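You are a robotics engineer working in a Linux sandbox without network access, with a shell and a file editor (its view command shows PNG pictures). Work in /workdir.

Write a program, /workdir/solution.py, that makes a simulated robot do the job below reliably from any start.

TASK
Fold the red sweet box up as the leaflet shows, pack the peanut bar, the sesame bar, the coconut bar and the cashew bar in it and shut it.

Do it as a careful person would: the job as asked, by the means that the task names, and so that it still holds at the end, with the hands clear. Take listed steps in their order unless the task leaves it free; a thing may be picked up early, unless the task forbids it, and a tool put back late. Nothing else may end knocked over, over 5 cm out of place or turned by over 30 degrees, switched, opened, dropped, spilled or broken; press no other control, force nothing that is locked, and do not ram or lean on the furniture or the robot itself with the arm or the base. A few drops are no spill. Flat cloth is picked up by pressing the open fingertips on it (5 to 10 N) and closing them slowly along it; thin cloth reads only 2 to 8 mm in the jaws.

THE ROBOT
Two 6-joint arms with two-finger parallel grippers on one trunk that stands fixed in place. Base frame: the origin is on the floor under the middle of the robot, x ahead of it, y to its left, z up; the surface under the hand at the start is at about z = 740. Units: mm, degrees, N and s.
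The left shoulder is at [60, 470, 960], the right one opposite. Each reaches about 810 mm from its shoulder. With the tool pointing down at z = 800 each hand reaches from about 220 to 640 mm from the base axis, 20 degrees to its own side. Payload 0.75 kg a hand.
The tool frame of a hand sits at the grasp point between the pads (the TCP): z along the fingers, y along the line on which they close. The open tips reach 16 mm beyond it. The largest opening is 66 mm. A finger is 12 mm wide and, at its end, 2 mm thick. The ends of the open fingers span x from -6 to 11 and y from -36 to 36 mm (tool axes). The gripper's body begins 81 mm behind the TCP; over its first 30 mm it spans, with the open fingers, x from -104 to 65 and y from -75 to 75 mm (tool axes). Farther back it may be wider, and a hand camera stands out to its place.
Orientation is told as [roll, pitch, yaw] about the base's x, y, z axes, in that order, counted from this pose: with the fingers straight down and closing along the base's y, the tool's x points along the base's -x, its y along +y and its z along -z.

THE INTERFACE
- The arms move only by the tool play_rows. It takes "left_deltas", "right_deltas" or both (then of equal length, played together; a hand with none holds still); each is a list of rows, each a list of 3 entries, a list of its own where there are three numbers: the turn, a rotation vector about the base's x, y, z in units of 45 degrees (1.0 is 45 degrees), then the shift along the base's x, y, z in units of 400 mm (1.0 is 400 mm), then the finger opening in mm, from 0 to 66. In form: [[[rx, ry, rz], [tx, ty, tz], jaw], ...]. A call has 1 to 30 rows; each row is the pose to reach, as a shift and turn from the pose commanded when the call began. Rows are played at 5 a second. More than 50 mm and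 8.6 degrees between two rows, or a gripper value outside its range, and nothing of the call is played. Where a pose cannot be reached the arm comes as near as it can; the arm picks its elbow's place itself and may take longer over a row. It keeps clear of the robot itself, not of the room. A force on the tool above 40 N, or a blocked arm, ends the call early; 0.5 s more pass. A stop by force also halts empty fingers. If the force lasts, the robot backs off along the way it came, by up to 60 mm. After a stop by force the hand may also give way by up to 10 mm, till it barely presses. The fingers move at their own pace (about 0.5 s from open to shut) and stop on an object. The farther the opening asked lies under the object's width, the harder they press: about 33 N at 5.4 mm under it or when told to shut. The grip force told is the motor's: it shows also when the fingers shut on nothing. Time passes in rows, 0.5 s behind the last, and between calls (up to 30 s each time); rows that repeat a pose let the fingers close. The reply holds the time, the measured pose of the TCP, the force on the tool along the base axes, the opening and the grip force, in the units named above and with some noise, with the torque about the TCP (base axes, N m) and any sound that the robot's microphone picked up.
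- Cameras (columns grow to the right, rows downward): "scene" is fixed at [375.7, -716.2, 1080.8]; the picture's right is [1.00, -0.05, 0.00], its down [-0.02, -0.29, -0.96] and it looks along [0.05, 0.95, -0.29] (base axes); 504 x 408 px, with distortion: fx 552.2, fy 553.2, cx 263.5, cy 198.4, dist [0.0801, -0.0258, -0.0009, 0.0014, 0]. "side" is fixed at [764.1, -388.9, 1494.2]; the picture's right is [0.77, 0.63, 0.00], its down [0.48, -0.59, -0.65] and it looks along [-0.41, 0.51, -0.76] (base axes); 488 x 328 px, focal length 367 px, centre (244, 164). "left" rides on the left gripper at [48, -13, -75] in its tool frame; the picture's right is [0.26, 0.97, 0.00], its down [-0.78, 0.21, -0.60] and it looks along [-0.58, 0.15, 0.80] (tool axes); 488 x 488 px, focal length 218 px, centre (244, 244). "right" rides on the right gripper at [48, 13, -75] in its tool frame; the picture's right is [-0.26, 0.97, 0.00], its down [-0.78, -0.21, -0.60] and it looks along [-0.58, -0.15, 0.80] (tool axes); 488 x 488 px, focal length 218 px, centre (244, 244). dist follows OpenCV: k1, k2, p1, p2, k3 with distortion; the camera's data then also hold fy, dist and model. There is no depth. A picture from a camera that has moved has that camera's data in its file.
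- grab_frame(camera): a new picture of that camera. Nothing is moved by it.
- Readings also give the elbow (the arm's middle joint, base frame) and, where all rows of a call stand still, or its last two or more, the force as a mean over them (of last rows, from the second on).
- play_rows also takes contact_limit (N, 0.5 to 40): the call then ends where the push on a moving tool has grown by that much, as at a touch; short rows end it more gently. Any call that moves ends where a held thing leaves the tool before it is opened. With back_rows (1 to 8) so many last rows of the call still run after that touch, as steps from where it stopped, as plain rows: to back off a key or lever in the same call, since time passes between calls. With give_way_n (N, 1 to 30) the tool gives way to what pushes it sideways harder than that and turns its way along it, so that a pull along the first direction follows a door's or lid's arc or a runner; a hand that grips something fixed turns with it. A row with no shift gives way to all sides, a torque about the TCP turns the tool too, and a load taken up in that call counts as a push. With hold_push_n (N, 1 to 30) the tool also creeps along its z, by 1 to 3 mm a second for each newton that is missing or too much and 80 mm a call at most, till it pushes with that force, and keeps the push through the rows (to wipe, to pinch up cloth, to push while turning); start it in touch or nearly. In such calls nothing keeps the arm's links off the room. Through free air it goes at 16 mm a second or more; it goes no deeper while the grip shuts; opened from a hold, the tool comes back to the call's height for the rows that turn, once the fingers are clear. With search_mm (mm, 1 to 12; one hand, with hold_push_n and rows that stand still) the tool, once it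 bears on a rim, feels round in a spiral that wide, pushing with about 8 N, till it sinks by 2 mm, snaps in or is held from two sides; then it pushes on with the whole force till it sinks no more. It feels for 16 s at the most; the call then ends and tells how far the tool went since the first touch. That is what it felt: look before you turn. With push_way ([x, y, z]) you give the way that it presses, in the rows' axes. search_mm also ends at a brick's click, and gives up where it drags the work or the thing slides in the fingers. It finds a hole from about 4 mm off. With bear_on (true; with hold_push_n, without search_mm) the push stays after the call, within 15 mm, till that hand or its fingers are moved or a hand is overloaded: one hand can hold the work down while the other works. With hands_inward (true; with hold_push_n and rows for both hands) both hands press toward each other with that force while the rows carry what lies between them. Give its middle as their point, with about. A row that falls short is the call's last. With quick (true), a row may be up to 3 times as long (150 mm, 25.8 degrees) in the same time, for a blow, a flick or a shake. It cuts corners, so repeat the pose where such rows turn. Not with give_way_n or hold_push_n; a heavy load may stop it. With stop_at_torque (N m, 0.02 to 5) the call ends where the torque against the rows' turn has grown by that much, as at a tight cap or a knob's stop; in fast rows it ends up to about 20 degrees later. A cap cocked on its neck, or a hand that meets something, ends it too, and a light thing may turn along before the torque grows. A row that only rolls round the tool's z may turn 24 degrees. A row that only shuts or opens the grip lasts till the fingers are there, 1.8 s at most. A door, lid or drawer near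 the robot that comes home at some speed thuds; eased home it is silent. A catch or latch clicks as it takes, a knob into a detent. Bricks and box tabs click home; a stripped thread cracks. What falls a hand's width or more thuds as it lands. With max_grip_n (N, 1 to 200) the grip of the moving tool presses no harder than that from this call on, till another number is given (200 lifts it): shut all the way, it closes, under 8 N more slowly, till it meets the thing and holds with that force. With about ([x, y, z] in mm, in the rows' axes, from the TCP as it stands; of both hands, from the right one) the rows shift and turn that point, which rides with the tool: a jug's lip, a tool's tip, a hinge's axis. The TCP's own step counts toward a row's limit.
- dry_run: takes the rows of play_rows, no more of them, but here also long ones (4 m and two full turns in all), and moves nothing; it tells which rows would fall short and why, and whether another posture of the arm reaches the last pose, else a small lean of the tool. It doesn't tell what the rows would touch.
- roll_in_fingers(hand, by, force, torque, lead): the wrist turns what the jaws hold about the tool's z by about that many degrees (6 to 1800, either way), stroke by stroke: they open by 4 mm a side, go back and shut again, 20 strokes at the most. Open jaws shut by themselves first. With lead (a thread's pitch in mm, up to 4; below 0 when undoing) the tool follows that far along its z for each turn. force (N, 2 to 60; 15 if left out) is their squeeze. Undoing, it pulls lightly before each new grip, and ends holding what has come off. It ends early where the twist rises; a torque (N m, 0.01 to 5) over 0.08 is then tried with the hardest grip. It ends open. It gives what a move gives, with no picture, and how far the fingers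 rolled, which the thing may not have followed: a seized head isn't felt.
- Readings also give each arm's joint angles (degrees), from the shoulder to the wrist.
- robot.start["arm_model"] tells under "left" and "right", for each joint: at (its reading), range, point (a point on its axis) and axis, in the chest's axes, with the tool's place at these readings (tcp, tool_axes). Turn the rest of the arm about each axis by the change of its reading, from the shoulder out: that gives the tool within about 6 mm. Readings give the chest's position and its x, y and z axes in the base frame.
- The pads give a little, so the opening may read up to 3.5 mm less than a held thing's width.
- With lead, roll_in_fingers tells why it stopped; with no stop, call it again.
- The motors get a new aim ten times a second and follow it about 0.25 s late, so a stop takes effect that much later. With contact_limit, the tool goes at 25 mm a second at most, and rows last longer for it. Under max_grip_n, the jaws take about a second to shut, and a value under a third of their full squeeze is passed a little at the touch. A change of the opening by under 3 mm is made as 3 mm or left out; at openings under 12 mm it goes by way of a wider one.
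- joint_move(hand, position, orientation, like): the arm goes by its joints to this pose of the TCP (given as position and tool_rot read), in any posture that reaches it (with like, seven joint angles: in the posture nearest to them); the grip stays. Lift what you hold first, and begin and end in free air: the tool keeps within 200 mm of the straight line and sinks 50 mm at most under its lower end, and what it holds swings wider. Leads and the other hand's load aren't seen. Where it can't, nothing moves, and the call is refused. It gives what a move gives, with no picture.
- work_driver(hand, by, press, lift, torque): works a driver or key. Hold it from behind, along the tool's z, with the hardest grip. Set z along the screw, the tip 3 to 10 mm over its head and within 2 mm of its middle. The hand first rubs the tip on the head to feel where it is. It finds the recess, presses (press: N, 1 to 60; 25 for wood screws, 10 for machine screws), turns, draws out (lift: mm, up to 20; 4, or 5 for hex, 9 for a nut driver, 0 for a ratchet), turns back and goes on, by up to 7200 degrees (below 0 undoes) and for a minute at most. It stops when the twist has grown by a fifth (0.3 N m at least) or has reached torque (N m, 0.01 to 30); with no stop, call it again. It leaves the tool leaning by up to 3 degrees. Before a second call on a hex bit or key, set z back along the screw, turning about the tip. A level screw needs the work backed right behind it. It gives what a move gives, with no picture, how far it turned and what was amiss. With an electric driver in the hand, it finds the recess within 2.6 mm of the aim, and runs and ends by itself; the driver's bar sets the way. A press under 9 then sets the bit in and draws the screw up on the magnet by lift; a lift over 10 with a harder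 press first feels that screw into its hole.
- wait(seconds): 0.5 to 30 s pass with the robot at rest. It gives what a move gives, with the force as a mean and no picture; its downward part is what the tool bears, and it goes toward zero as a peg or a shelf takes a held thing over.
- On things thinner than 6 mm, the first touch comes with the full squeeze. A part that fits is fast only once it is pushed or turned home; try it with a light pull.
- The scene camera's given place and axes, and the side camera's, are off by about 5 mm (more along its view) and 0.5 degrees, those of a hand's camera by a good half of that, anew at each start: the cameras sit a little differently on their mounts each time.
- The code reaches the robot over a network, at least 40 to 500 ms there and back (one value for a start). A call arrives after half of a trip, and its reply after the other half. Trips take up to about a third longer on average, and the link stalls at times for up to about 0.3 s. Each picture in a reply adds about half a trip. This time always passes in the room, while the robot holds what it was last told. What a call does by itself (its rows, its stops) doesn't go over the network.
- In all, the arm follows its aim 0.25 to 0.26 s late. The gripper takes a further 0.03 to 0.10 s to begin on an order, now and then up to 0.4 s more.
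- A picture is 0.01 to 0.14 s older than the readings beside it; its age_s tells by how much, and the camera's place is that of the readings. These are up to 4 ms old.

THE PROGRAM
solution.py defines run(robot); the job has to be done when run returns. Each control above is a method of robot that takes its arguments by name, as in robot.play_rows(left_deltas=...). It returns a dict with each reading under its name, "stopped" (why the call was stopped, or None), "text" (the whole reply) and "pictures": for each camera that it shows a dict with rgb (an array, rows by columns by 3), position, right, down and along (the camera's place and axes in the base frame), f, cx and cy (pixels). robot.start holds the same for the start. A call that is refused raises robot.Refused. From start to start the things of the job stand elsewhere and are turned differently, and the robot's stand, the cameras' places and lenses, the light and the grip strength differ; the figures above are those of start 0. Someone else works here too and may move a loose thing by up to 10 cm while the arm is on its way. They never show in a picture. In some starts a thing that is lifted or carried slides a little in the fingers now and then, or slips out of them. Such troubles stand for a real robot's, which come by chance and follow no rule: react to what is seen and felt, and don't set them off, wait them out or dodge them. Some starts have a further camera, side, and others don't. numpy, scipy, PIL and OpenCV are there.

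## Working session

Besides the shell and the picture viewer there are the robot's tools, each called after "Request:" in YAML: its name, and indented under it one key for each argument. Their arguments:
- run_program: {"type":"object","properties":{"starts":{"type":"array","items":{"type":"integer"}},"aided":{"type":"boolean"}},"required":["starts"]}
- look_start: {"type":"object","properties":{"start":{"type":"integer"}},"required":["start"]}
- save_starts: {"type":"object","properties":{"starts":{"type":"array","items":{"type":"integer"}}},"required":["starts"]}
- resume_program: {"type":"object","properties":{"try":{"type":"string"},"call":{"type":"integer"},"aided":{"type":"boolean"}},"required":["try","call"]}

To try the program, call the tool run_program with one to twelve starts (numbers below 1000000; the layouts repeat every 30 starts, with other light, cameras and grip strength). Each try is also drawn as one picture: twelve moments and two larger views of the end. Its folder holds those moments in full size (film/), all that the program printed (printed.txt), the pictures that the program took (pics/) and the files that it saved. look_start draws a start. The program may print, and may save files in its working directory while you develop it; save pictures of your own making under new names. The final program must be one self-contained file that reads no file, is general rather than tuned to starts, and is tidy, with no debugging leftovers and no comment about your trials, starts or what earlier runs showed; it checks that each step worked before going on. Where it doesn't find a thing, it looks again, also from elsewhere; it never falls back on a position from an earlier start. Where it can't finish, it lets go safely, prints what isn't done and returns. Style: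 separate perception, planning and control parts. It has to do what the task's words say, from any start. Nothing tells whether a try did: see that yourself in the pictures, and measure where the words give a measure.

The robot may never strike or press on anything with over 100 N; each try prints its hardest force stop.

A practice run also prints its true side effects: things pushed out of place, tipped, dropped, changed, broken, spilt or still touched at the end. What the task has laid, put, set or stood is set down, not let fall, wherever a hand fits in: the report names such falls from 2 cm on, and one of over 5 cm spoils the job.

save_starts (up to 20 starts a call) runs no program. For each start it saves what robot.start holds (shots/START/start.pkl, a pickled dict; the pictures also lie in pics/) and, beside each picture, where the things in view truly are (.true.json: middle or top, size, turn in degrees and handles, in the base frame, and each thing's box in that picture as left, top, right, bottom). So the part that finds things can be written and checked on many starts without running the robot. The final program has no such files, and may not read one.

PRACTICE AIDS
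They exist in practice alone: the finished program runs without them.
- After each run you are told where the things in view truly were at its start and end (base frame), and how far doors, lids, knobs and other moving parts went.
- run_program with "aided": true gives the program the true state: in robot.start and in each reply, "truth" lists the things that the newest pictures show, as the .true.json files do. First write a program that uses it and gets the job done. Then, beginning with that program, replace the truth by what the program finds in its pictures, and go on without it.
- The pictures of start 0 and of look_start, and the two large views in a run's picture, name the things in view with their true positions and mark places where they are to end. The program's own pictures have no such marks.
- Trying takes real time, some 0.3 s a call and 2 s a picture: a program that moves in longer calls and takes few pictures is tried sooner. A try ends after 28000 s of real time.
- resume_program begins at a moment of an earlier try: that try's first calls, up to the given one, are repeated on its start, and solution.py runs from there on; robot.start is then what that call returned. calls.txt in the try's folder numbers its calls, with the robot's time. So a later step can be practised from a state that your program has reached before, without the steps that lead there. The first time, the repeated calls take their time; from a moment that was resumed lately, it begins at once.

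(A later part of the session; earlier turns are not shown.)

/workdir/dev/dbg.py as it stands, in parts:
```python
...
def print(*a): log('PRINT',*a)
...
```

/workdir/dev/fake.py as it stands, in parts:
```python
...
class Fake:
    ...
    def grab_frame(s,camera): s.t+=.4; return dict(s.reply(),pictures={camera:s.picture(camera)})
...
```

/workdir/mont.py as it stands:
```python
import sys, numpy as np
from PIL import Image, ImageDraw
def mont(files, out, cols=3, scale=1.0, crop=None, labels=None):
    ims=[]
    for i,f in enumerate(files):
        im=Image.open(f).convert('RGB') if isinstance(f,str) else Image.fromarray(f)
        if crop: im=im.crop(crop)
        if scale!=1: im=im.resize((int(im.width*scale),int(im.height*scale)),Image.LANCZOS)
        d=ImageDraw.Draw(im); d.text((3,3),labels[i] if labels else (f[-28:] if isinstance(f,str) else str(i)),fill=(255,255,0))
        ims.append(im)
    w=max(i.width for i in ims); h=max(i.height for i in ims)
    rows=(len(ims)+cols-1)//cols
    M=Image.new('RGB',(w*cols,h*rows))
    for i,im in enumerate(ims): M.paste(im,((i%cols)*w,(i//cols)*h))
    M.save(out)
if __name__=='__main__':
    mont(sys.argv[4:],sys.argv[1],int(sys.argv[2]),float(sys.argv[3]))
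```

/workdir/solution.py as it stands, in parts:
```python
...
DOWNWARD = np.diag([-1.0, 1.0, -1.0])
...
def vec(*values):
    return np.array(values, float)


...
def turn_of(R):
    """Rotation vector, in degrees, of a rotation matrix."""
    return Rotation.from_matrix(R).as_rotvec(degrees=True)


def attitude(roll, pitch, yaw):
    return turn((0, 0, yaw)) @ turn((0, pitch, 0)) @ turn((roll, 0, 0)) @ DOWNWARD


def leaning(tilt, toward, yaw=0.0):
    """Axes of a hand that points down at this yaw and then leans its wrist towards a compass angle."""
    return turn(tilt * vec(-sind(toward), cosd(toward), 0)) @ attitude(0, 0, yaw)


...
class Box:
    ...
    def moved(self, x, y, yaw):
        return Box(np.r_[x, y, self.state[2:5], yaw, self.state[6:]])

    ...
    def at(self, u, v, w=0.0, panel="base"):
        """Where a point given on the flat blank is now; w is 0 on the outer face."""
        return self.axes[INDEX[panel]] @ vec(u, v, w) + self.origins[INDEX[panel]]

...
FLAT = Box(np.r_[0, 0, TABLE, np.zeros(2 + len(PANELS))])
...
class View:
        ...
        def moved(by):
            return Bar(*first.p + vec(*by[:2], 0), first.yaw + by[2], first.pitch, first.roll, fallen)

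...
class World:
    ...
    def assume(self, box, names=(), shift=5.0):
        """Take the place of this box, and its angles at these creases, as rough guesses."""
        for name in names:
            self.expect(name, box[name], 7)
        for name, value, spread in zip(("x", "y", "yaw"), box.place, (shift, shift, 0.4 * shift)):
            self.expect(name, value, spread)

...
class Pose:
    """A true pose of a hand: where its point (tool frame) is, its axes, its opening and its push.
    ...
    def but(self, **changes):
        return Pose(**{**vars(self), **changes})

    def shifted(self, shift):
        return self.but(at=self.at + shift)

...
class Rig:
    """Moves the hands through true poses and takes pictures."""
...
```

View /workdir/tmp/a.png

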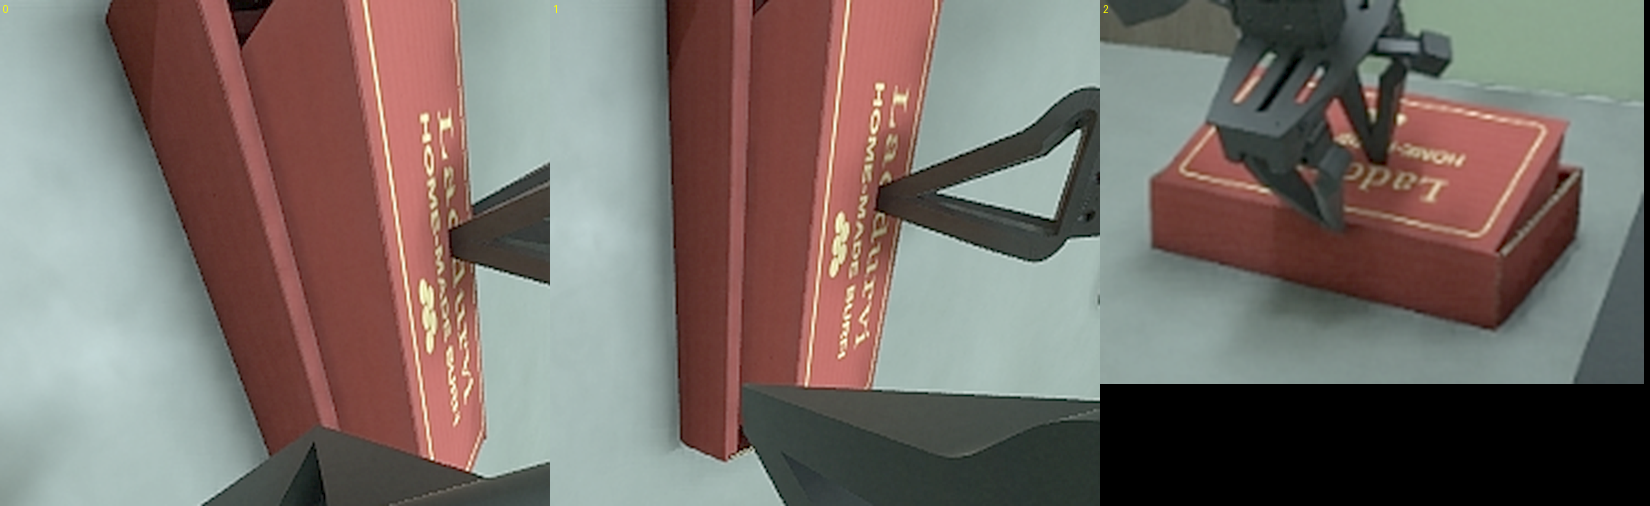

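```bash
cd /workdir && python3 - <<'E'
from PIL import Image
import sys,glob
sys.path.insert(0,'/workdir')
from mont import mont
import numpy as np
def g(f,box,s):
    im=Image.open(f).convert('RGB')
    if 'left' in f: im=im.transpose(Image.FLIP_LEFT_RIGHT)
    im=im.crop(box); im=im.resize((int(im.width*s),int(im.height*s)),Image.LANCZOS); return (255*(np.array(im)/255)**0.6).astype(np.uint8)
ims=[];L=[]
for s in (90,92,93,94,95,96,97,98,99):
    fs=sorted(glob.glob(f'/workdir/runs/064_start{s}/pics/*.png')); f=fs[-6]
    ims.append(g(f,(230,0,480,230),1.3)); L.append(f[-26:])
f='/workdir/runs/064_start91/pics/713_right.png'; ims.append(g(f,(230,0,480,230),1.3)); L.append(f[-26:])
mont(ims,'/workdir/tmp/a.png',5,labels=L)
E
cat src/20_perception.py | sed -n 1,266p
```

```text
# ==================================================================== perception

class View:
    """One picture with its camera.  eye and R are moved to their best estimates by World."""

    def __init__(self, name, picture):
        self.name, self.rgb = name, picture["rgb"]
        self.eye = self.told_eye = np.array(picture["position"], float)
        self.R = self.told_R = squared_up(np.transpose([picture[k] for k in ("right", "down", "along")]))
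        self.focal = vec(picture["f"], picture.get("fy") or picture["f"])
        self.centre = vec(picture["cx"], picture["cy"]) - 0.5
        self.dist = picture.get("dist")
        self.pixel = np.linalg.norm(self.eye - vec(370, 0, TABLE)) / self.focal[0]
        self.q = self.gap = None
        self.image = cv2.GaussianBlur(self.rgb.astype(np.float32), (0, 0), 0.7)
        r, g, b = cv2.split(self.image)
        self.size = vec(r.shape[1], r.shape[0])
        self.light = np.maximum(r, np.maximum(g, b))
        self.redness = r - np.maximum(g, b)
        self.red = ((self.redness > 0.22 * r + 4) & (g - b < 0.5 * self.redness)).astype(np.float32)
        self.dark = 0.27 * np.percentile(self.light, 85)
        self.clear = np.float32(self.light > self.dark)
        self.evidence = np.where(self.red > 0, 1, -self.clear)
        around = cv2.morphologyEx(np.maximum(self.redness, 0), cv2.MORPH_CLOSE, np.ones((9, 9), np.uint8))
        self.groove = np.clip((around - self.redness) / (around + 10), 0, 1) * (around > 15)

    def silhouette(self, parts):
        """A mask of the convex solids that these clouds of points span."""
        mask = np.zeros(self.red.shape, np.uint8)
        for points in parts:
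            pixels = self.project(points[(points - self.eye) @ self.R[:, 2] > 15])
            if len(pixels):
                cv2.fillConvexPoly(mask, cv2.convexHull(np.int32(pixels * 4)), 1, shift=2)
        return mask

    def cover(self, parts):
        """Take no evidence against anything from where these parts of the robot lie in the picture."""
        self.clear[cv2.dilate(self.silhouette(parts), np.ones((5, 5), np.uint8)) > 0] = 0
        self.evidence = np.where(self.red > 0, 1, -self.clear)

    def project(self, points):
        X = (points - self.eye) @ self.R
        depth = np.maximum(X[..., 2], 1e-3)
        x, y = X[..., 0] / depth, X[..., 1] / depth
        if self.dist is not None:
            k1, k2, p1, p2, k3 = self.dist
            r2 = np.minimum(x * x + y * y, 1)
            k = 1 + r2 * (k1 + r2 * (k2 + r2 * k3))
            x, y = x * k + 2 * p1 * x * y + p2 * (r2 + 2 * x * x), y * k + p1 * (r2 + 2 * y * y) + 2 * p2 * x * y
        return np.stack([x, y], -1) * self.focal + self.centre

    def rays(self, pixels):
        x = (np.asarray(pixels, float) - self.centre) / self.focal
        if self.dist is not None and x.size:
            x = cv2.undistortPoints(x.reshape(-1, 1, 2), np.eye(3), vec(*self.dist)).reshape(x.shape)
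        return np.concatenate([x, np.ones(x.shape[:-1] + (1,))], -1) @ self.R.T

    def shows(self, points, pixels, border=3):
        ahead = (points - self.eye) @ self.R[:, 2] > 25
        return ahead & (pixels > border).all(-1) & (pixels < self.size - 1 - border).all(-1)

    def read(self, image, points):
        """Values of an image where these points lie in it, and 0 for points out of the picture."""
        pixels = self.project(points)
        return sample(image, pixels) * self.shows(points, pixels)

    def colours(self):
        """Hue, saturation and brightness, all relative to the grey of the table."""
        points = lattice(np.arange(220, 600, 12), np.arange(-420, 420, 12), TABLE).reshape(-1, 3)
        rgb = np.transpose([self.read(channel, points) for channel in cv2.split(self.image)])
        grey = rgb[(rgb.max(1) > 1.3 * self.dark) & (rgb.min(1) > 0.7 * rgb.max(1))]
        grey = np.median(grey, 0) if len(grey) > 5 else np.full(3, self.dark / 0.27)
        return cv2.split(cv2.cvtColor(np.float32(self.image / grey), cv2.COLOR_RGB2HSV))

    def slope(self, points, normals):
        """Pixels along each picture normal for a shift of each point by 1 mm along x, y, z."""
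        X, n = (points - self.eye) @ self.R, normals * self.focal
        return np.c_[n / X[:, 2:], -(n * X[:, :2]).sum(1) / X[:, 2] ** 2] @ self.R.T


def sample(image, pixels):
    return map_coordinates(image, [pixels[..., 1], pixels[..., 0]], order=1, mode="nearest")


def across(view, points, tangents, inward):
    """Pixels of edge points, their picture normals pointing away from inward, and pixels per mm."""
    pixels = view.project(points)
    along = view.project(points + tangents) - pixels
    scale = np.linalg.norm(along, axis=1) + 1e-9
    normals = np.c_[along[:, 1], -along[:, 0]] / scale[:, None]
    normals *= -np.sign(((view.project(inward) - pixels) * normals).sum(1))[:, None]
    return pixels, normals, scale


def steepest_fall(profiles, allowed, steps, least):
    """Where each profile (at half-pixel steps) falls most, and whether it falls enough."""
    fall, steps = profiles[:, 4:-8] - profiles[:, 8:-4], steps[6:-6]
    score = np.where(allowed, fall, 0) * (1 - 0.3 * (steps / steps[-1]) ** 2)
    rows, j = np.arange(len(score)), score.argmax(1)
    found = (score[rows, j] > least) & (j > 0) & (j < len(steps) - 1)
    j = np.clip(j, 1, len(steps) - 2)
    a, b, c = fall[rows, j - 1], fall[rows, j], fall[rows, j + 1]
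    return steps[j] + 0.25 * np.clip((a - c) / np.minimum(a - 2 * b + c, -1e-6), -2, 2), found


def search_lines(pixels, normals, reach):
    steps = np.arange(-reach - 3, reach + 3.01, 0.5)
    return steps, pixels[:, None] + normals[:, None] * steps[None, :, None]


def in_sight(box, view, points):
    """Which of these points on the box the picture shows, unhidden by the box itself."""
    sight = points - view.eye
    unhidden = box.first_hit(view.eye, sight)[1] > 1 - 1.5 / np.linalg.norm(sight, axis=1)
    return unhidden & view.shows(points, view.project(points))


def rim_axes(box):
    """For each rim point: along the rim, into the inner face, and out of the panel."""
    axes = box.axes[RIM_PANEL]
    tangent, face = np.einsum("nij,nj->ni", axes[:, :, :2], RIM[:, 3:5]), axes[:, :, 2]
    return tangent, face, np.cross(tangent, face)


def outline_edges(box, view, reach):
    """Match the outline of the box against the red in the picture.

    Returns the panels, points, picture normals, matched pixels and weights of the matches.
    """
    outer, (tangent, face, outward) = box.rim(0), rim_axes(box)
    inner_seen = (((view.eye - outer) * face).sum(1) > CARD / 2)[:, None]
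    near, far = outer + face * CARD * inner_seen, outer + face * CARD * ~inner_seen
    rim_seen = ((view.eye - outer) * outward).sum(1) > 0
    rim_lit = (rim_seen & (outward[:, 2] > np.where(inner_seen, face, -face)[:, 2] - 0.3))[:, None]
    points = np.where(rim_lit, far, near)
    pixels, normals, scale = across(view, points, tangent, np.where(rim_lit, near, points - outward))
    dark_rim = np.where(rim_seen, np.abs(((view.project(far) - pixels) * normals).sum(1)), 0)[:, None]
    i = np.nonzero(in_sight(box, view, points) & (scale > 0.12))[0]
    for beyond in (1.0, 3.0):
        i = i[box.first_hit(view.eye, view.rays(pixels[i] + normals[i] * (dark_rim[i] + beyond)))[0] < 0]
    steps, lines = search_lines(pixels[i], normals[i], reach)
    red = sample(view.red, lines)
    behind = sample(view.clear, lines[:, 12:] + (normals[i] * dark_rim[i])[:, None])
    allowed = (red[:, :-12] > 0.5) & (red[:, 12:] < 0.5) & (behind > 0.5)
    shift, found = steepest_fall(sample(view.redness, lines), allowed, steps, 6)
    i, shift = i[found], shift[found]
    return RIM_PANEL[i], points[i], normals[i], pixels[i] + normals[i] * shift[:, None], np.minimum(1, scale[i] * 4 / 3)


def cut_rims(box, view):
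    """The rim points where the picture should show the card's cut, which is not red, with red on both sides."""
    points, (tangent, face, outward) = box.rim(), rim_axes(box)
    sight = view.eye - points
    distance = np.linalg.norm(sight, axis=1)
    width = CARD * (sight * outward).sum(1) / distance ** 2 * view.focal[0]
    pixels, normals, scale = across(view, points, tangent, points + face)
    i = np.nonzero(CUT & (width > 0.8) & (width < 8) & (scale > 0.2) & (points[:, 2] > TABLE + 6))[0]
    i = i[in_sight(box, view, points[i])]
    for side in (-1, 1):
        i = i[box.first_hit(view.eye, view.rays(pixels[i] + side * normals[i] * (width[i, None] / 2 + 2)))[0] >= 0]
    return RIM_PANEL[i], points[i], normals[i], pixels[i], np.minimum(1, scale[i])


def rim_edges(box, view, reach):
    """Match cut rims that lie before other panels against the grooves in the red; returns as outline_edges does."""
    panel, points, normals, pixels, weight = cut_rims(box, view)
    steps, lines = search_lines(pixels, normals, reach)
    groove = sample(view.groove, lines)
    peak = (groove * (1 - 0.5 * (steps / steps[-1]) ** 2)).argmax(1)
    depth = groove[np.arange(len(peak)), peak]
    share = np.maximum(groove - 0.5 * depth[:, None], 0) * (np.abs(steps - steps[peak, None]) < 4)
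    shift = share @ steps / (share.sum(1) + 1e-9)
    i = (depth > 0.25) & (np.abs(shift) < reach)
    return panel[i], points[i], normals[i], pixels[i] + normals[i] * shift[i, None], 0.5 * weight[i]


def finger_edges(view, p, R, reach):
    """Match the ends of the open fingers against the dark shapes in their own camera's picture."""
    s, points, tangents, inward = SIGN[view.name], [], [], []
    for side, near_x, far_x in ((-s, 13.7, -3.2), (s, 12.9, -5.9)):
        corners = [vec(x, side * view.gap / 2, z) for x, z in ((near_x, 0), (7.9, TIP_Z), (-2.3, TIP_Z), (far_x, 0))]
        for a, b in zip(corners, corners[1:]):
            for t in np.linspace(0.2, 0.8, 7):
                points.append(a + (b - a) * t)
                tangents.append(unit(b - a))
                inward.append(vec(TIP_X, a[1], 5))
    points = np.array(points) @ R.T + p
    pixels, normals, _ = across(view, points, np.array(tangents) @ R.T, np.array(inward) @ R.T + p)
    steps, lines = search_lines(pixels, normals, reach)
    light = sample(view.light, lines)
    allowed = (light[:, :-12] < 1.3 * view.dark) & (light[:, 12:] > 1.7 * light[:, :-12])
    shift, found = steepest_fall(-light, allowed, steps, 12)
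    return points[found], normals[found], (pixels + normals * shift[:, None])[found]


def find_blank(views):
    """The flat blank, by matching its shape to the red on the table: the best fit and the best one end for end.

    The list is empty if no blank is seen.
    """
    cell, half, fits = 5.0, 60, []
    table = lattice(np.arange(-100, 900, cell), np.arange(-700, 700, cell), TABLE + CARD)
    votes = np.float32(sum(view.read(view.evidence, table) * (0.3 if view.name in HANDS else 1) for view in views))
    for yaw in range(-180, 180, 3):
        shape = np.zeros((2 * half + 1, 2 * half + 1), np.uint8)
        for outline in OUTLINES:
            corners = outline @ turn((0, 0, yaw))[:2, :2].T / cell + half
            cv2.fillConvexPoly(shape, np.int32(corners * 16), 1, shift=4)
        pattern = 2.0 * shape - cv2.dilate(shape, np.ones((7, 7), np.uint8))
        pattern[cv2.erode(shape, np.ones((9, 9), np.uint8)) > 0] = 0.3
        score = cv2.filter2D(votes, -1, np.float32(pattern), borderType=cv2.BORDER_CONSTANT)
        k = np.unravel_index(score.argmax(), score.shape)
        fits.append((score[k], *table[k][:2], yaw))
    best = max(fits)
    blanks = [FLAT.moved(*fit[1:]) for fit in (best, max(fit for fit in fits if cosd(fit[3] - best[3]) < 0))]
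    return blanks if agreement(blanks[0], views) > 0.25 * BLANK_AREA else []


def agreement(box, views, rims=False):
    """The area of red, in square mm, that a box in this state explains, less the area where red is missing."""
    total, panels = 0.0, np.split(box.rim(), np.flatnonzero(np.diff(RIM_PANEL)) + 1)
    for view in views:
        mask = view.silhouette(panels)
        total += cv2.mean(view.evidence, mask)[0] * cv2.countNonZero(mask) * view.pixel ** 2
        if rims and view.name in HANDS:
            total += 50 * (sample(view.groove, cut_rims(box, view)[3]) - 0.15).sum()
    return total


def search_place(box, views):
    """Shift and turn the box, in ever smaller steps, for as long as it agrees better with the pictures."""
    best, ways = agreement(box, views), [way for axis in np.diag([1, 1, 0.4]) for way in (axis, -axis)]
    for step in (32, 16, 8, 4):
        for _ in range(8):
            trials = [box.moved(*box.place + step * way) for way in ways]
            scores = [agreement(trial, views) for trial in trials]
            if max(scores) < best + 40 * step:
                break
            box, best = trials[np.argmax(scores)], max(scores)
    return box


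def displaced(box, views):
    """The box at another place, if the views clearly show it there; else None."""
    found = search_place(box, views)
    return found if found.off(box) > 12 and agreement(found, views) > agreement(box, views) + 2000 else None


def search_angles(box, views, names):
    """Try each of these creases all through its range, also against the next one, and keep what agrees best."""
    guess, slots = box.state, [5 + INDEX[name] for name in names]
    axis = dict(zip(names, np.eye(len(guess))[slots]))
    ways = list(axis.values()) + [axis[a] - axis[b] for a in names for b in names
                                  if CARRIED_BY[INDEX[b], INDEX[a]] and a != b]

    def worth(state):
        return agreement(Box(state), views, rims=True) - 100 * np.log1p(((state - guess) / 10) ** 2).sum()

    state, least = guess, np.minimum(guess[slots], 0) - 13
    for steps in (np.arange(-96, 61, 6), np.arange(-9, 10, 3)):
        for way in ways:
            trials = [s for s in state + steps[:, None] * way if ((s[slots] > least) & (s[slots] < 115)).all()]
            state = max(trials, key=worth, default=state)
    return Box(state)
```

View /workdir/tmp/a.png

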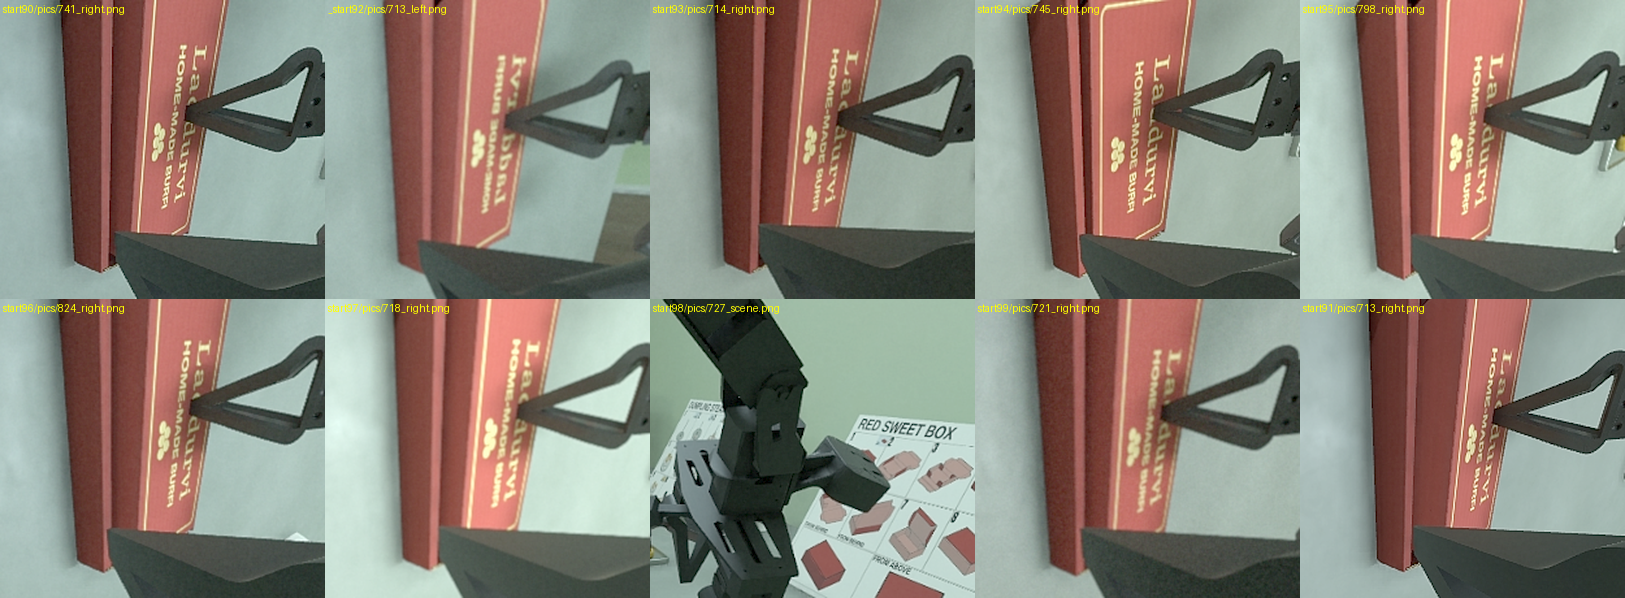

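```bash
cd /workdir; ls runs/064_start100/pics | grep png | tail -130 | head -75 | tr '\n' ' '; python3 mont.py tmp/a.png 2 1.3 runs/064_start100/film/11_*.png runs/064_start101/film/11_*.png $(ls runs/064_start100/pics/*left.png | tail -4 | head -1) $(ls runs/064_start101/pics/*left.png | tail -1)
```

```text
550_scene.png 552_left.png 553_scene.png 574_right.png 576_right.png 577_scene.png 581_right.png 582_scene.png 589_right.png 592_left.png 593_right.png 594_scene.png 596_left.png 597_scene.png 610_right.png 612_right.png 613_scene.png 628_right.png 630_right.png 631_scene.png 641_right.png 643_right.png 644_scene.png 661_right.png 663_right.png 664_scene.png 667_left.png 668_scene.png 681_left.png 682_right.png 685_left.png 686_right.png 687_scene.png 689_left.png 690_scene.png 691_left.png 693_left.png 694_right.png 695_scene.png 698_left.png 699_right.png 702_left.png 703_right.png 706_left.png 707_right.png 708_scene.png 711_left.png 712_right.png 715_left.png 716_right.png 717_scene.png 720_left.png 721_right.png 724_left.png 725_right.png 728_left.png 729_right.png 730_scene.png 733_left.png 734_right.png 737_left.png 738_right.png 739_scene.png 742_left.png 743_right.png 746_left.png 747_right.png 750_left.png 751_right.png 752_scene.png 755_left.png 756_right.png 759_left.png 760_right.png 761_scene.png 
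```

View /workdir/tmp/a.png

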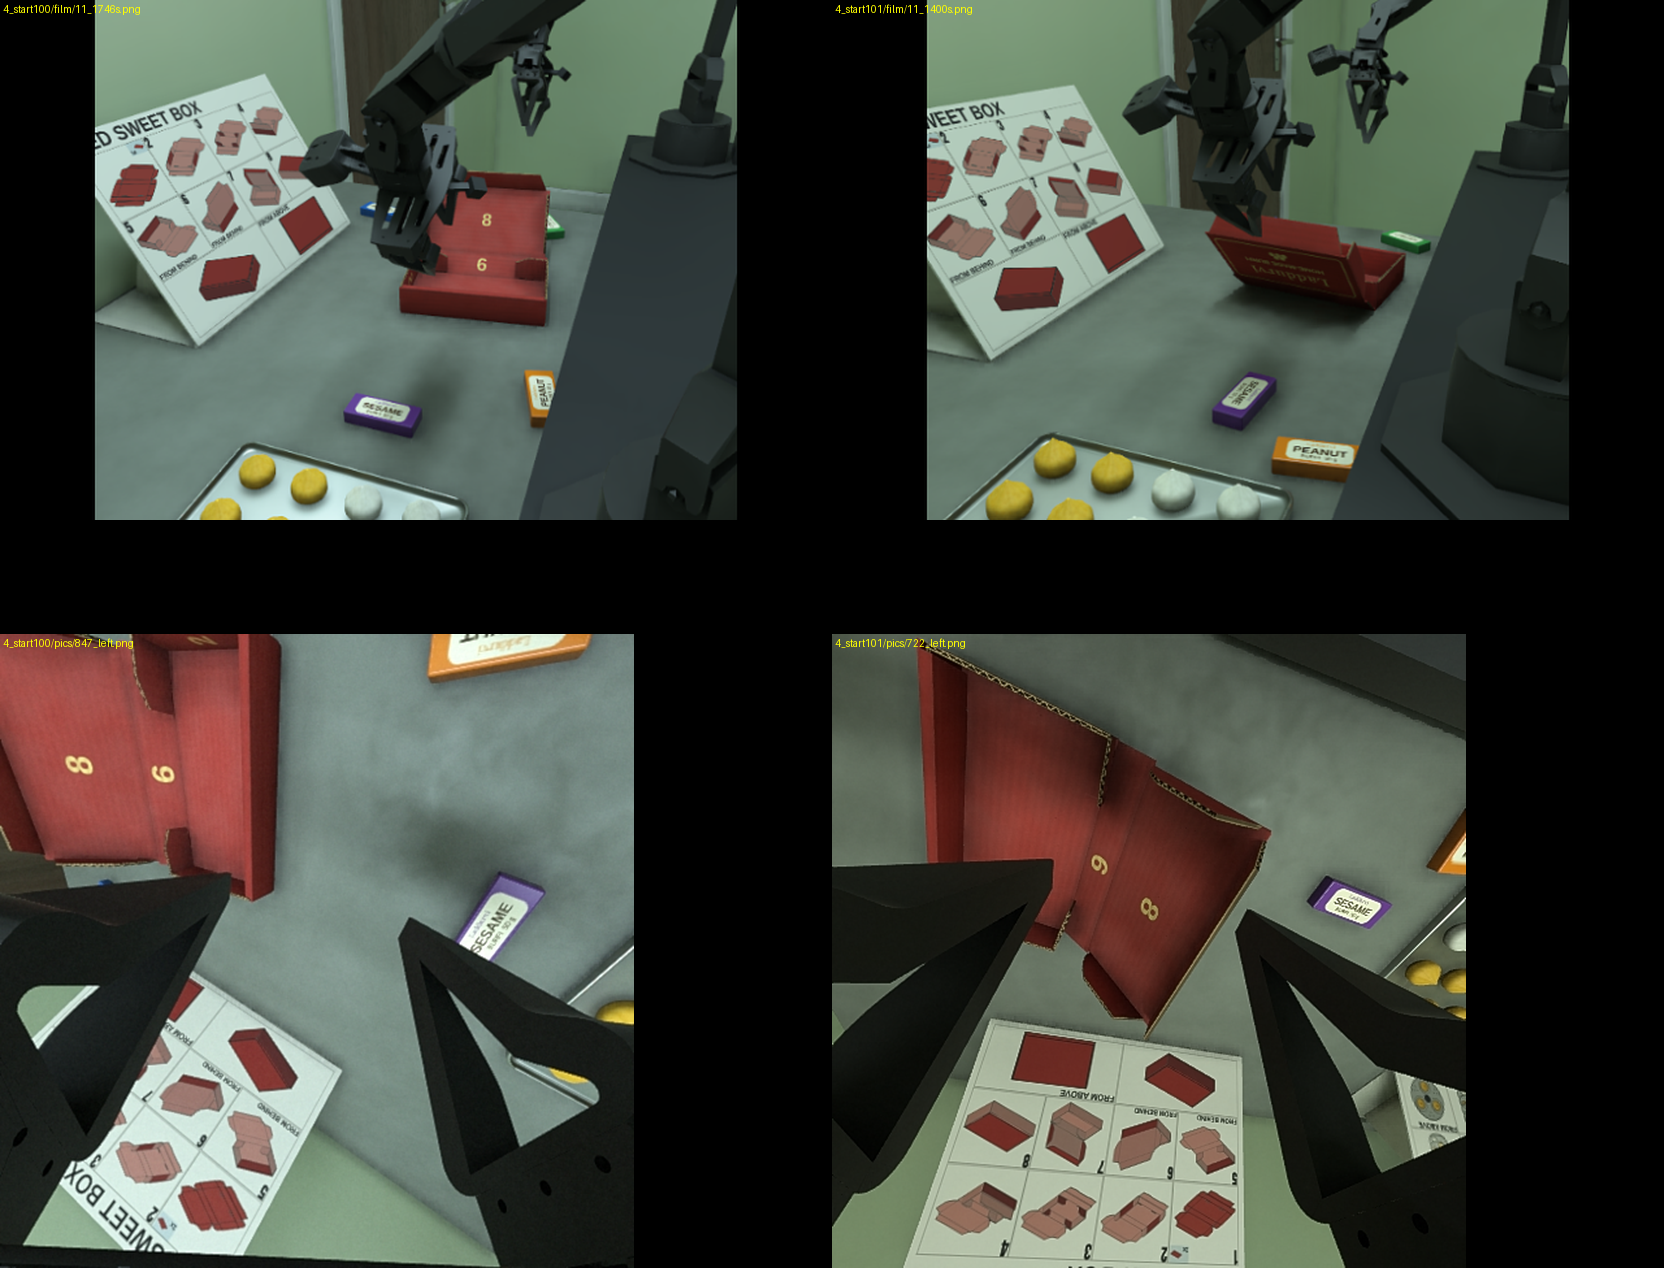

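```bash
cd /workdir && cat > dev/probe1.py <<'E'
def run(robot):
    rig=Rig(robot); W=rig.world; W.assume(FLAT.moved(400,0,0)); out=open('out.txt','w')
    h='left'; arm=rig.arms[h]
    def dry(poses):
        p0,R0=arm.command
        rows=[[(turn_of(P.R@R0.T)/45).tolist(),((P.tcp-p0)/400).tolist(),P.jaw] for P in poses]
        try: r=robot.dry_run(left_deltas=rows)
        except robot.Refused as e: return 'REFUSED '+str(e)
        return r['text'],[k for k in r if k not in('text',)]
    print(dry([Pose((300,250,900),DOWNWARD,46),Pose((300,250,760),DOWNWARD,46)]))
    print(dry([Pose((300,204,900),attitude(0,0,90),46)]+[Pose((x,204,760),attitude(0,0,90),46) for x in range(280,170,-10)]))
    print(dry([Pose((300,425,900),attitude(0,0,0),46)]+[Pose((x,425,760),attitude(0,0,0),46) for x in range(300,190,-10)]))
    print(dry([Pose((300,425,900),attitude(0,-24,0),46)]+[Pose((x,425,760),attitude(0,-24,0),46) for x in range(300,190,-10)]))
    print(robot.start['arm_model']['left'])
E
cat src/[0-8]*.py dev/probe1.py > solution.py
```

```text
(no output)
```

Request:
run_program:
  starts: [101]

```text
start 101: the program ran to its end; ended at 1 s after 4 calls; force stops 0; side effects: none; picture: runs/065_start101/film.png
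truly, at the start (base frame, mm): red sweet box middle [350.0, 56.0, 741.0], turned -112.0 degrees; peanut bar middle [228.0, 425.0, 748.0], turned -170.0 degrees; red sweet box inside top [352.0, 55.0, 743.0], turned -112.0 degrees; sesame bar middle [326.0, 358.0, 748.0], turned 85.0 degrees; coconut bar middle [252.0, -176.0, 748.0], turned 35.0 degrees; cashew bar middle [500.0, -181.0, 748.0], turned 161.0 degrees; red sweet box right side middle [304.0, -57.0, 741.0], turned to 0.0 degrees (shut 90.0, open 0.0); red sweet box right back ear middle [381.0, -88.0, 741.0], turned to 0.0 degrees (shut 90.0, open 0.0); red sweet box back wall middle [427.0, 25.0, 741.0], turned to -0.0 degrees (shut 90.0, open 0.0); red sweet box right lid wing middle [460.0, -110.0, 741.0], turned to 0.0 degrees (shut 90.0, open 0.0); red sweet box right front ear middle [226.0, -25.0, 741.0], turned to -0.0 degrees (shut 90.0, open 0.0); red sweet box left front ear middle [318.0, 201.0, 741.0], turned to -0.0 degrees (shut 90.0, open 0.0); red sweet box lid middle [500.0, -5.0, 741.0], turned to -0.0 degrees (shut 90.0, open 0.0); red sweet box left side middle [396.0, 169.0, 741.0], turned to 0.0 degrees (shut 90.0, open 0.0); red sweet box front wall middle [273.0, 88.0, 741.0], turned to -0.0 degrees (shut 90.0, open 0.0); red sweet box wall top middle [251.0, 97.0, 741.0], turned to -0.0 degrees (shut 90.0, open 0.0)
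truly, at the end (base frame, mm): red sweet box middle [350.0, 56.0, 741.0], turned -112.0 degrees; peanut bar middle [228.0, 425.0, 748.0], turned -170.0 degrees; red sweet box inside top [352.0, 55.0, 743.0], turned -112.0 degrees; sesame bar middle [326.0, 358.0, 748.0], turned 85.0 degrees; coconut bar middle [252.0, -176.0, 748.0], turned 35.0 degrees; cashew bar middle [500.0, -181.0, 748.0], turned 161.0 degrees; red sweet box right side middle [304.0, -57.0, 741.0], turned to 0.0 degrees (shut 90.0, open 0.0); red sweet box right back ear middle [381.0, -88.0, 741.0], turned to 0.0 degrees (shut 90.0, open 0.0); red sweet box back wall middle [427.0, 25.0, 741.0], turned to -0.0 degrees (shut 90.0, open 0.0); red sweet box right lid wing middle [460.0, -110.0, 741.0], turned to 0.0 degrees (shut 90.0, open 0.0); red sweet box right front ear middle [226.0, -25.0, 741.0], turned to -0.0 degrees (shut 90.0, open 0.0); red sweet box left front ear middle [318.0, 201.0, 741.0], turned to -0.0 degrees (shut 90.0, open 0.0); red sweet box lid middle [500.0, -5.0, 741.0], turned to -0.0 degrees (shut 90.0, open 0.0); red sweet box left side middle [396.0, 169.0, 741.0], turned to 0.0 degrees (shut 90.0, open 0.0); red sweet box front wall middle [273.0, 88.0, 741.0], turned to -0.0 degrees (shut 90.0, open 0.0); red sweet box wall top middle [251.0, 97.0, 741.0], turned to -0.0 degrees (shut 90.0, open 0.0)
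truly, parts that move: red sweet box right side turns from 90 (shut) to 0 (open) degrees: 0 at the start, 0 to 0 on the way, 0 at the end; red sweet box right back ear turns from 90 (shut) to 0 (open) degrees: 0 at the start, 0 to 0 on the way, 0 at the end; red sweet box back wall turns from 90 (shut) to 0 (open) degrees: -0 at the start, -0 to -0 on the way, -0 at the end; red sweet box right lid wing turns from 90 (shut) to 0 (open) degrees: 0 at the start, 0 to 0 on the way, 0 at the end; red sweet box right front ear turns from 90 (shut) to 0 (open) degrees: -0 at the start, -0 to -0 on the way, -0 at the end; red sweet box left front ear turns from 90 (shut) to 0 (open) degrees: -0 at the start, -0 to -0 on the way, -0 at the end; red sweet box lid turns from 90 (shut) to 0 (open) degrees: -0 at the start, -0 to -0 on the way, -0 at the end; red sweet box left side turns from 90 (shut) to 0 (open) degrees: 0 at the start, 0 to 0 on the way, 0 at the end
('every row is in reach', ['stopped', 'every row is in reach', 'pictures'])
("left hand would fall short: row 7, 8, 9, 10, 11, 12 (row 7: the arm would meet the robot's body; short by 9.0 mm and 0.0 degrees; no clear posture reaches the last pose from here)", ['stopped', 'left hand would fall short', 'pictures'])
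("left hand would fall short: row 10, 11, 12 (row 10: the arm would meet the robot's body; short by 5.0 mm and 0.0 degrees; no clear posture reaches the last pose from here; it does with the tool turned by [0.0, 15.0, 0.0] degrees about the base axes)", ['stopped', 'left hand would fall short', 'pictures'])
("left hand would fall short: row 5, 6, 7, 8, 9, 10, 11, 12 (row 5: the arm would meet the robot's body; short by 5.0 mm and 0.0 degrees; no clear posture reaches the last pose from here)", ['stopped', 'left hand would fall short', 'pictures'])
{'at': [39.3, 1.84, 0.0, 92.95, 0.15, 86.04, 39.12], 'range': [[-175.0, 175.0], [-104.0, 70.0], [0.0, 0.0], [2.0, 178.0], [-175.0, 175.0], [-105.0, 126.0], [-175.0, 175.0]], 'point': [[60.0, 470.0, -48.0], [60.0, 470.0, 0.0], [60.0, 470.0, 0.0], [113.5, 426.2, 297.9], [267.8, 300.0, 281.2], [344.9, 236.8, 272.9], [343.5, 237.6, 168.2]], 'axis': [[0.0, 0.0, -1.0], [0.6334, 0.7739, 0.0], [0.0, 0.0, 0.0], [0.6334, 0.7739, 0.0], [-0.7712, 0.6312, 0.0835], [0.6332, 0.774, -0.0025], [0.0128, -0.0072, 0.9999]], 'slides': [False, False, False, False, False, False, False], 'tcp': [342.4, 238.3, 73.2], 'tool_axes': [[-0.9999, 0.002, 0.012], [0.0021, 1.0, 0.0072], [-0.012, 0.0072, -0.9999]]}
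```

```bash
cd /workdir && cat > dev/probe1.py <<'E'
import re,pickle
def run(robot):
    rig=Rig(robot); W=rig.world; W.assume(FLAT.moved(400,0,0)); res=[]
    h='left'; arm=rig.arms[h]
    def edge(first,way,n=26,step=4):
        poses=[first.but(at=vec(330,first.at[1],930)),first.but(at=vec(*first.at[:2],930))]+[first.shifted(vec(*way)*step*k) for k in range(n)]
        p0,R0=arm.command
        rows=[[(turn_of(P.R@R0.T)/45).tolist(),((P.tcp-p0)/400).tolist(),P.jaw] for P in poses]
        t=robot.dry_run(left_deltas=rows)['text']
        m=re.search(r'\(row (\d+): ([^;]*); short by ([\d.]+) mm',t)
        if not m: return None
        k=int(m.group(1))-1; res.append((poses[k].at,poses[k].R,poses[k].jaw,float(m.group(3)),m.group(2),way,k))
        if k<3: return f'row{k}:'+m.group(2)[-12:]
        return np.round(poses[k].at-vec(*way)*float(m.group(3))).astype(int).tolist(),m.group(2)[-6:]
    for y in (204,425):
        print('y',y)
        for z in (748,770,790,810,830,850): print(' tip tilt60',z,edge(Pose((260,y,z),leaning(60,0,90),0),(-1,0,0),26,6))
        for tilt in (0,20,35,50):
            for yaw in (0,90,180):
                print(' shut',tilt,yaw,edge(Pose((270,y,765),leaning(tilt,0,yaw),0),(-1,0,0),26,6),'open',edge(Pose((270,y,765),leaning(tilt,0,yaw),46),(-1,0,0),26,6))
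    for x in (100,150): print('top',x,edge(Pose((x,150,920),DOWNWARD,0),(0,0,-1),26,5))
    pickle.dump(res,open('res.pkl','wb'))
E
cat src/[0-8]*.py dev/probe1.py > solution.py
```

```text
(no output)
```

Request:
run_program:
  starts: [101]

```text
start 101: the program ran to its end; ended at 11 s after 62 calls; force stops 0; side effects: none; picture: runs/066_start101/film.png
truly, at the start (base frame, mm): red sweet box middle [350.0, 56.0, 741.0], turned -112.0 degrees; peanut bar middle [228.0, 425.0, 748.0], turned -170.0 degrees; red sweet box inside top [352.0, 55.0, 743.0], turned -112.0 degrees; sesame bar middle [326.0, 358.0, 748.0], turned 85.0 degrees; coconut bar middle [252.0, -176.0, 748.0], turned 35.0 degrees; cashew bar middle [500.0, -181.0, 748.0], turned 161.0 degrees; red sweet box right side middle [304.0, -57.0, 741.0], turned to 0.0 degrees (shut 90.0, open 0.0); red sweet box right back ear middle [381.0, -88.0, 741.0], turned to 0.0 degrees (shut 90.0, open 0.0); red sweet box back wall middle [427.0, 25.0, 741.0], turned to -0.0 degrees (shut 90.0, open 0.0); red sweet box right lid wing middle [460.0, -110.0, 741.0], turned to 0.0 degrees (shut 90.0, open 0.0); red sweet box right front ear middle [226.0, -25.0, 741.0], turned to -0.0 degrees (shut 90.0, open 0.0); red sweet box left front ear middle [318.0, 201.0, 741.0], turned to -0.0 degrees (shut 90.0, open 0.0); red sweet box lid middle [500.0, -5.0, 741.0], turned to -0.0 degrees (shut 90.0, open 0.0); red sweet box left side middle [396.0, 169.0, 741.0], turned to 0.0 degrees (shut 90.0, open 0.0); red sweet box front wall middle [273.0, 88.0, 741.0], turned to -0.0 degrees (shut 90.0, open 0.0); red sweet box wall top middle [251.0, 97.0, 741.0], turned to -0.0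 degrees (shut 90.0, open 0.0)
truly, at the end (base frame, mm): red sweet box middle [350.0, 56.0, 741.0], turned -112.0 degrees; peanut bar middle [228.0, 425.0, 748.0], turned -170.0 degrees; red sweet box inside top [352.0, 55.0, 743.0], turned -112.0 degrees; sesame bar middle [326.0, 358.0, 748.0], turned 85.0 degrees; coconut bar middle [252.0, -176.0, 748.0], turned 35.0 degrees; cashew bar middle [500.0, -181.0, 748.0], turned 161.0 degrees; red sweet box right side middle [304.0, -57.0, 741.0], turned to 0.0 degrees (shut 90.0, open 0.0); red sweet box right back ear middle [381.0, -88.0, 741.0], turned to 0.0 degrees (shut 90.0, open 0.0); red sweet box back wall middle [427.0, 25.0, 741.0], turned to -0.0 degrees (shut 90.0, open 0.0); red sweet box right lid wing middle [460.0, -110.0, 741.0], turned to 0.0 degrees (shut 90.0, open 0.0); red sweet box right front ear middle [226.0, -25.0, 741.0], turned to -0.0 degrees (shut 90.0, open 0.0); red sweet box left front ear middle [318.0, 201.0, 741.0], turned to -0.0 degrees (shut 90.0, open 0.0); red sweet box lid middle [500.0, -5.0, 741.0], turned to -0.0 degrees (shut 90.0, open 0.0); red sweet box left side middle [396.0, 169.0, 741.0], turned to 0.0 degrees (shut 90.0, open 0.0); red sweet box front wall middle [273.0, 88.0, 741.0], turned to -0.0 degrees (shut 90.0, open 0.0); red sweet box wall top middle [251.0, 97.0, 741.0], turned to -0.0 degrees (shut 90.0, open 0.0)
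truly, parts that move: red sweet box right side turns from 90 (shut) to 0 (open) degrees: 0 at the start, 0 to 0 on the way, 0 at the end; red sweet box right back ear turns from 90 (shut) to 0 (open) degrees: 0 at the start, 0 to 0 on the way, 0 at the end; red sweet box back wall turns from 90 (shut) to 0 (open) degrees: -0 at the start, -0 to -0 on the way, -0 at the end; red sweet box right lid wing turns from 90 (shut) to 0 (open) degrees: 0 at the start, 0 to 0 on the way, 0 at the end; red sweet box right front ear turns from 90 (shut) to 0 (open) degrees: -0 at the start, -0 to -0 on the way, -0 at the end; red sweet box left front ear turns from 90 (shut) to 0 (open) degrees: -0 at the start, -0 to -0 on the way, -0 at the end; red sweet box lid turns from 90 (shut) to 0 (open) degrees: -0 at the start, -0 to -0 on the way, -0 at the end; red sweet box left side turns from 90 (shut) to 0 (open) degrees: 0 at the start, 0 to 0 on the way, 0 at the end
y 204
 tip tilt60 748 ([197, 204, 748], 's body')
 tip tilt60 770 ([197, 204, 770], 's body')
 tip tilt60 790 ([197, 204, 790], 's body')
 tip tilt60 810 ([194, 204, 810], 's body')
 tip tilt60 830 ([163, 204, 830], 's body')
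 tip tilt60 850 ([163, 204, 850], 's body')
 shut 0 0 ([203, 204, 765], 's body') open ([203, 204, 765], 's body')
 shut 0 90 ([238, 204, 765], 's body') open ([238, 204, 765], 's body')
 shut 0 180 ([209, 204, 765], 's body') open ([209, 204, 765], 's body')
 shut 20 0 ([183, 204, 765], 's body') open ([183, 204, 765], 's body')
 shut 20 90 ([215, 204, 765], 's body') open ([215, 204, 765], 's body')
 shut 20 180 ([184, 204, 765], 's body') open ([184, 204, 765], 's body')
 shut 35 0 ([181, 204, 765], 's body') open ([181, 204, 765], 's body')
 shut 35 90 ([208, 204, 765], 's body') open ([208, 204, 765], 's body')
 shut 35 180 ([181, 204, 765], 's body') open ([181, 204, 765], 's body')
 shut 50 0 ([180, 204, 765], 's body') open ([180, 204, 765], 's body')
 shut 50 90 ([202, 204, 765], 's body') open ([202, 204, 765], 's body')
 shut 50 180 ([179, 204, 765], 's body') open ([179, 204, 765], 's body')
y 425
 tip tilt60 748 ([197, 425, 748], 's body')
 tip tilt60 770 ([197, 425, 770], 's body')
 tip tilt60 790 ([197, 425, 790], 's body')
 tip tilt60 810 ([194, 425, 810], 's body')
 tip tilt60 830 ([187, 425, 830], 's body')
 tip tilt60 850 ([184, 425, 850], 's body')
 shut 0 0 ([225, 425, 765], 's body') open ([225, 425, 765], 's body')
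 shut 0 90 ([245, 425, 765], 's body') open ([245, 425, 765], 's body')
 shut 0 180 row2:robot's body open row2:robot's body
 shut 20 0 ([184, 425, 765], 's body') open ([184, 425, 765], 's body')
 shut 20 90 ([215, 425, 765], 's body') open ([215, 425, 765], 's body')
 shut 20 180 ([214, 425, 765], 's body') open ([214, 425, 765], 's body')
 shut 35 0 ([181, 425, 765], 's body') open ([181, 425, 765], 's body')
 shut 35 90 ([208, 425, 765], 's body') open ([208, 425, 765], 's body')
 shut 35 180 ([181, 425, 765], 's body') open ([181, 425, 765], 's body')
 shut 50 0 ([180, 425, 765], 's body') open ([180, 425, 765], 's body')
 shut 50 90 ([202, 425, 765], 's body') open ([202, 425, 765], 's body')
 shut 50 180 ([193, 425, 765], 'ulder)') open ([193, 425, 765], 'ulder)')
top 100 ([100, 150, 839], 's body')
top 150 ([150, 150, 840], 's body')
```

```bash
cd /workdir && cat > solution.py <<'E'
def run(robot):
    T={}
    for c in ('scene','left','right'):
        r=robot.grab_frame(camera=c)
        for t in r.get('truth') or []: T[t['name']]=t
    for n,t in T.items():
        if 'sweet' in n or 'bar' in n: print(n.replace('red sweet box',''),t.get('now'),[round(x) for x in t['centre']],t.get('yaw'),t.get('tilt'))
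E
```

```text
(no output)
```

Request:
resume_program:
  try: "runs/064_start91"
  call: 676
  aided: true

```text
start 91: the program crashed; ended at 1331 s after 3 calls; force stops 0; side effects: sweet box lid is still touched; picture: runs/067_start91/film.png
truly, at the start (base frame, mm): red sweet box middle [365.0, 93.0, 741.0], turned -101.0 degrees; peanut bar middle [340.0, 356.0, 748.0], turned 173.0 degrees; red sweet box inside top [367.0, 93.0, 743.0], turned -101.0 degrees; sesame bar middle [462.0, 325.0, 748.0], turned -95.0 degrees; coconut bar middle [343.0, -159.0, 748.0], turned -91.0 degrees; cashew bar middle [431.0, -179.0, 748.0], turned -107.0 degrees; red sweet box right side middle [342.0, -27.0, 741.0], turned to 0.0 degrees (shut 90.0, open 0.0); red sweet box right back ear middle [423.0, -42.0, 741.0], turned to 0.0 degrees (shut 90.0, open 0.0); red sweet box right front ear middle [259.0, -10.0, 741.0], turned to -0.0 degrees (shut 90.0, open 0.0); red sweet box right lid wing middle [505.0, -48.0, 741.0], turned to 0.0 degrees (shut 90.0, open 0.0); red sweet box back wall middle [447.0, 77.0, 741.0], turned to -0.0 degrees (shut 90.0, open 0.0); red sweet box front wall middle [284.0, 109.0, 741.0], turned to -0.0 degrees (shut 90.0, open 0.0); red sweet box wall top middle [260.0, 114.0, 741.0], turned to -0.0 degrees (shut 90.0, open 0.0); red sweet box inner wall middle [237.0, 118.0, 741.0], turned to 0.0 degrees (shut 90.0, open 0.0); red sweet box lid middle [524.0, 62.0, 741.0], turned to -0.0 degrees (shut 90.0, open 0.0); red sweet box left side middle [389.0, 213.0, 741.0], turned to 0.0 degrees (shut 90.0, open 0.0)
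truly, at the end (base frame, mm): red sweet box middle [336.0, 2.0, 741.0], turned -8.0 degrees; peanut bar middle [402.0, -9.0, 751.0], turned 80.0 degrees; red sweet box inside top [336.0, 4.0, 743.0], turned -8.0 degrees; sesame bar middle [270.0, 14.0, 751.0], turned -99.0 degrees; coconut bar middle [360.0, 0.0, 751.0], turned -98.0 degrees; cashew bar middle [314.0, 3.0, 751.0], turned -99.0 degrees; red sweet box lid flap middle [329.0, -47.0, 798.0], turned to 86.8 degrees (shut 90.0, open 0.0); red sweet box lid middle [337.0, 13.0, 798.0], turned to 79.5 degrees (shut 90.0, open 0.0); red sweet box back wall middle [345.0, 66.0, 762.0], turned to 85.0 degrees (shut 90.0, open 0.0); red sweet box wall top middle [327.0, -57.0, 783.0], turned to 89.6 degrees (shut 90.0, open 0.0); red sweet box inner wall middle [328.0, -53.0, 762.0], turned to 89.4 degrees (shut 90.0, open 0.0); red sweet box front wall middle [327.0, -60.0, 762.0], turned to 89.2 degrees (shut 90.0, open 0.0); red sweet box left back ear middle [267.0, 72.0, 762.0], turned to 89.1 degrees (shut 90.0, open 0.0); red sweet box right front ear middle [403.0, -68.0, 762.0], turned to 89.5 degrees (shut 90.0, open 0.0); red sweet box right back ear middle [422.0, 50.0, 762.0], turned to 89.1 degrees (shut 90.0, open 0.0); red sweet box left lid wing middle [242.0, 20.0, 784.0], turned to 96.2 degrees (shut 90.0, open 0.0)
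truly, parts that move: red sweet box right side turns from 90 (shut) to 0 (open) degrees: 0 at the start, 0 to 143.4 on the way, 89.3 at the end; red sweet box right back ear turns from 90 (shut) to 0 (open) degrees: 0 at the start, -20.7 to 136.1 on the way, 89.1 at the end; red sweet box right front ear turns from 90 (shut) to 0 (open) degrees: -0 at the start, -20.8 to 135.9 on the way, 89.5 at the end; red sweet box right lid wing turns from 90 (shut) to 0 (open) degrees: 0 at the start, -0.2 to 166.7 on the way, 96.7 at the end; red sweet box back wall turns from 90 (shut) to 0 (open) degrees: -0 at the start, -0.2 to 90.7 on the way, 85 at the end; red sweet box front wall turns from 90 (shut) to 0 (open) degrees: -0 at the start, -0.1 to 90.7 on the way, 89.2 at the end; red sweet box wall top turns from 90 (shut) to 0 (open) degrees: -0 at the start, -0 to 93.9 on the way, 89.6 at the end; red sweet box inner wall turns from 90 (shut) to 0 (open) degrees: 0 at the start, 0 to 129.2 on the way, 89.4 at the end
 None [336, 2, 741] -8.0 0
peanut bar None [402, -9, 751] 80.0 0
Traceback (most recent call last):
  File "solution.py", line 7, in run
    if 'sweet' in n or 'bar' in n: print(n.replace('red sweet box',''),t.get('now'),[round(x) for x in t['centre']],t.get('yaw'),t.get('tilt'))
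                                                                                                       ~^^^^^^^^^^
KeyError: 'centre'
```

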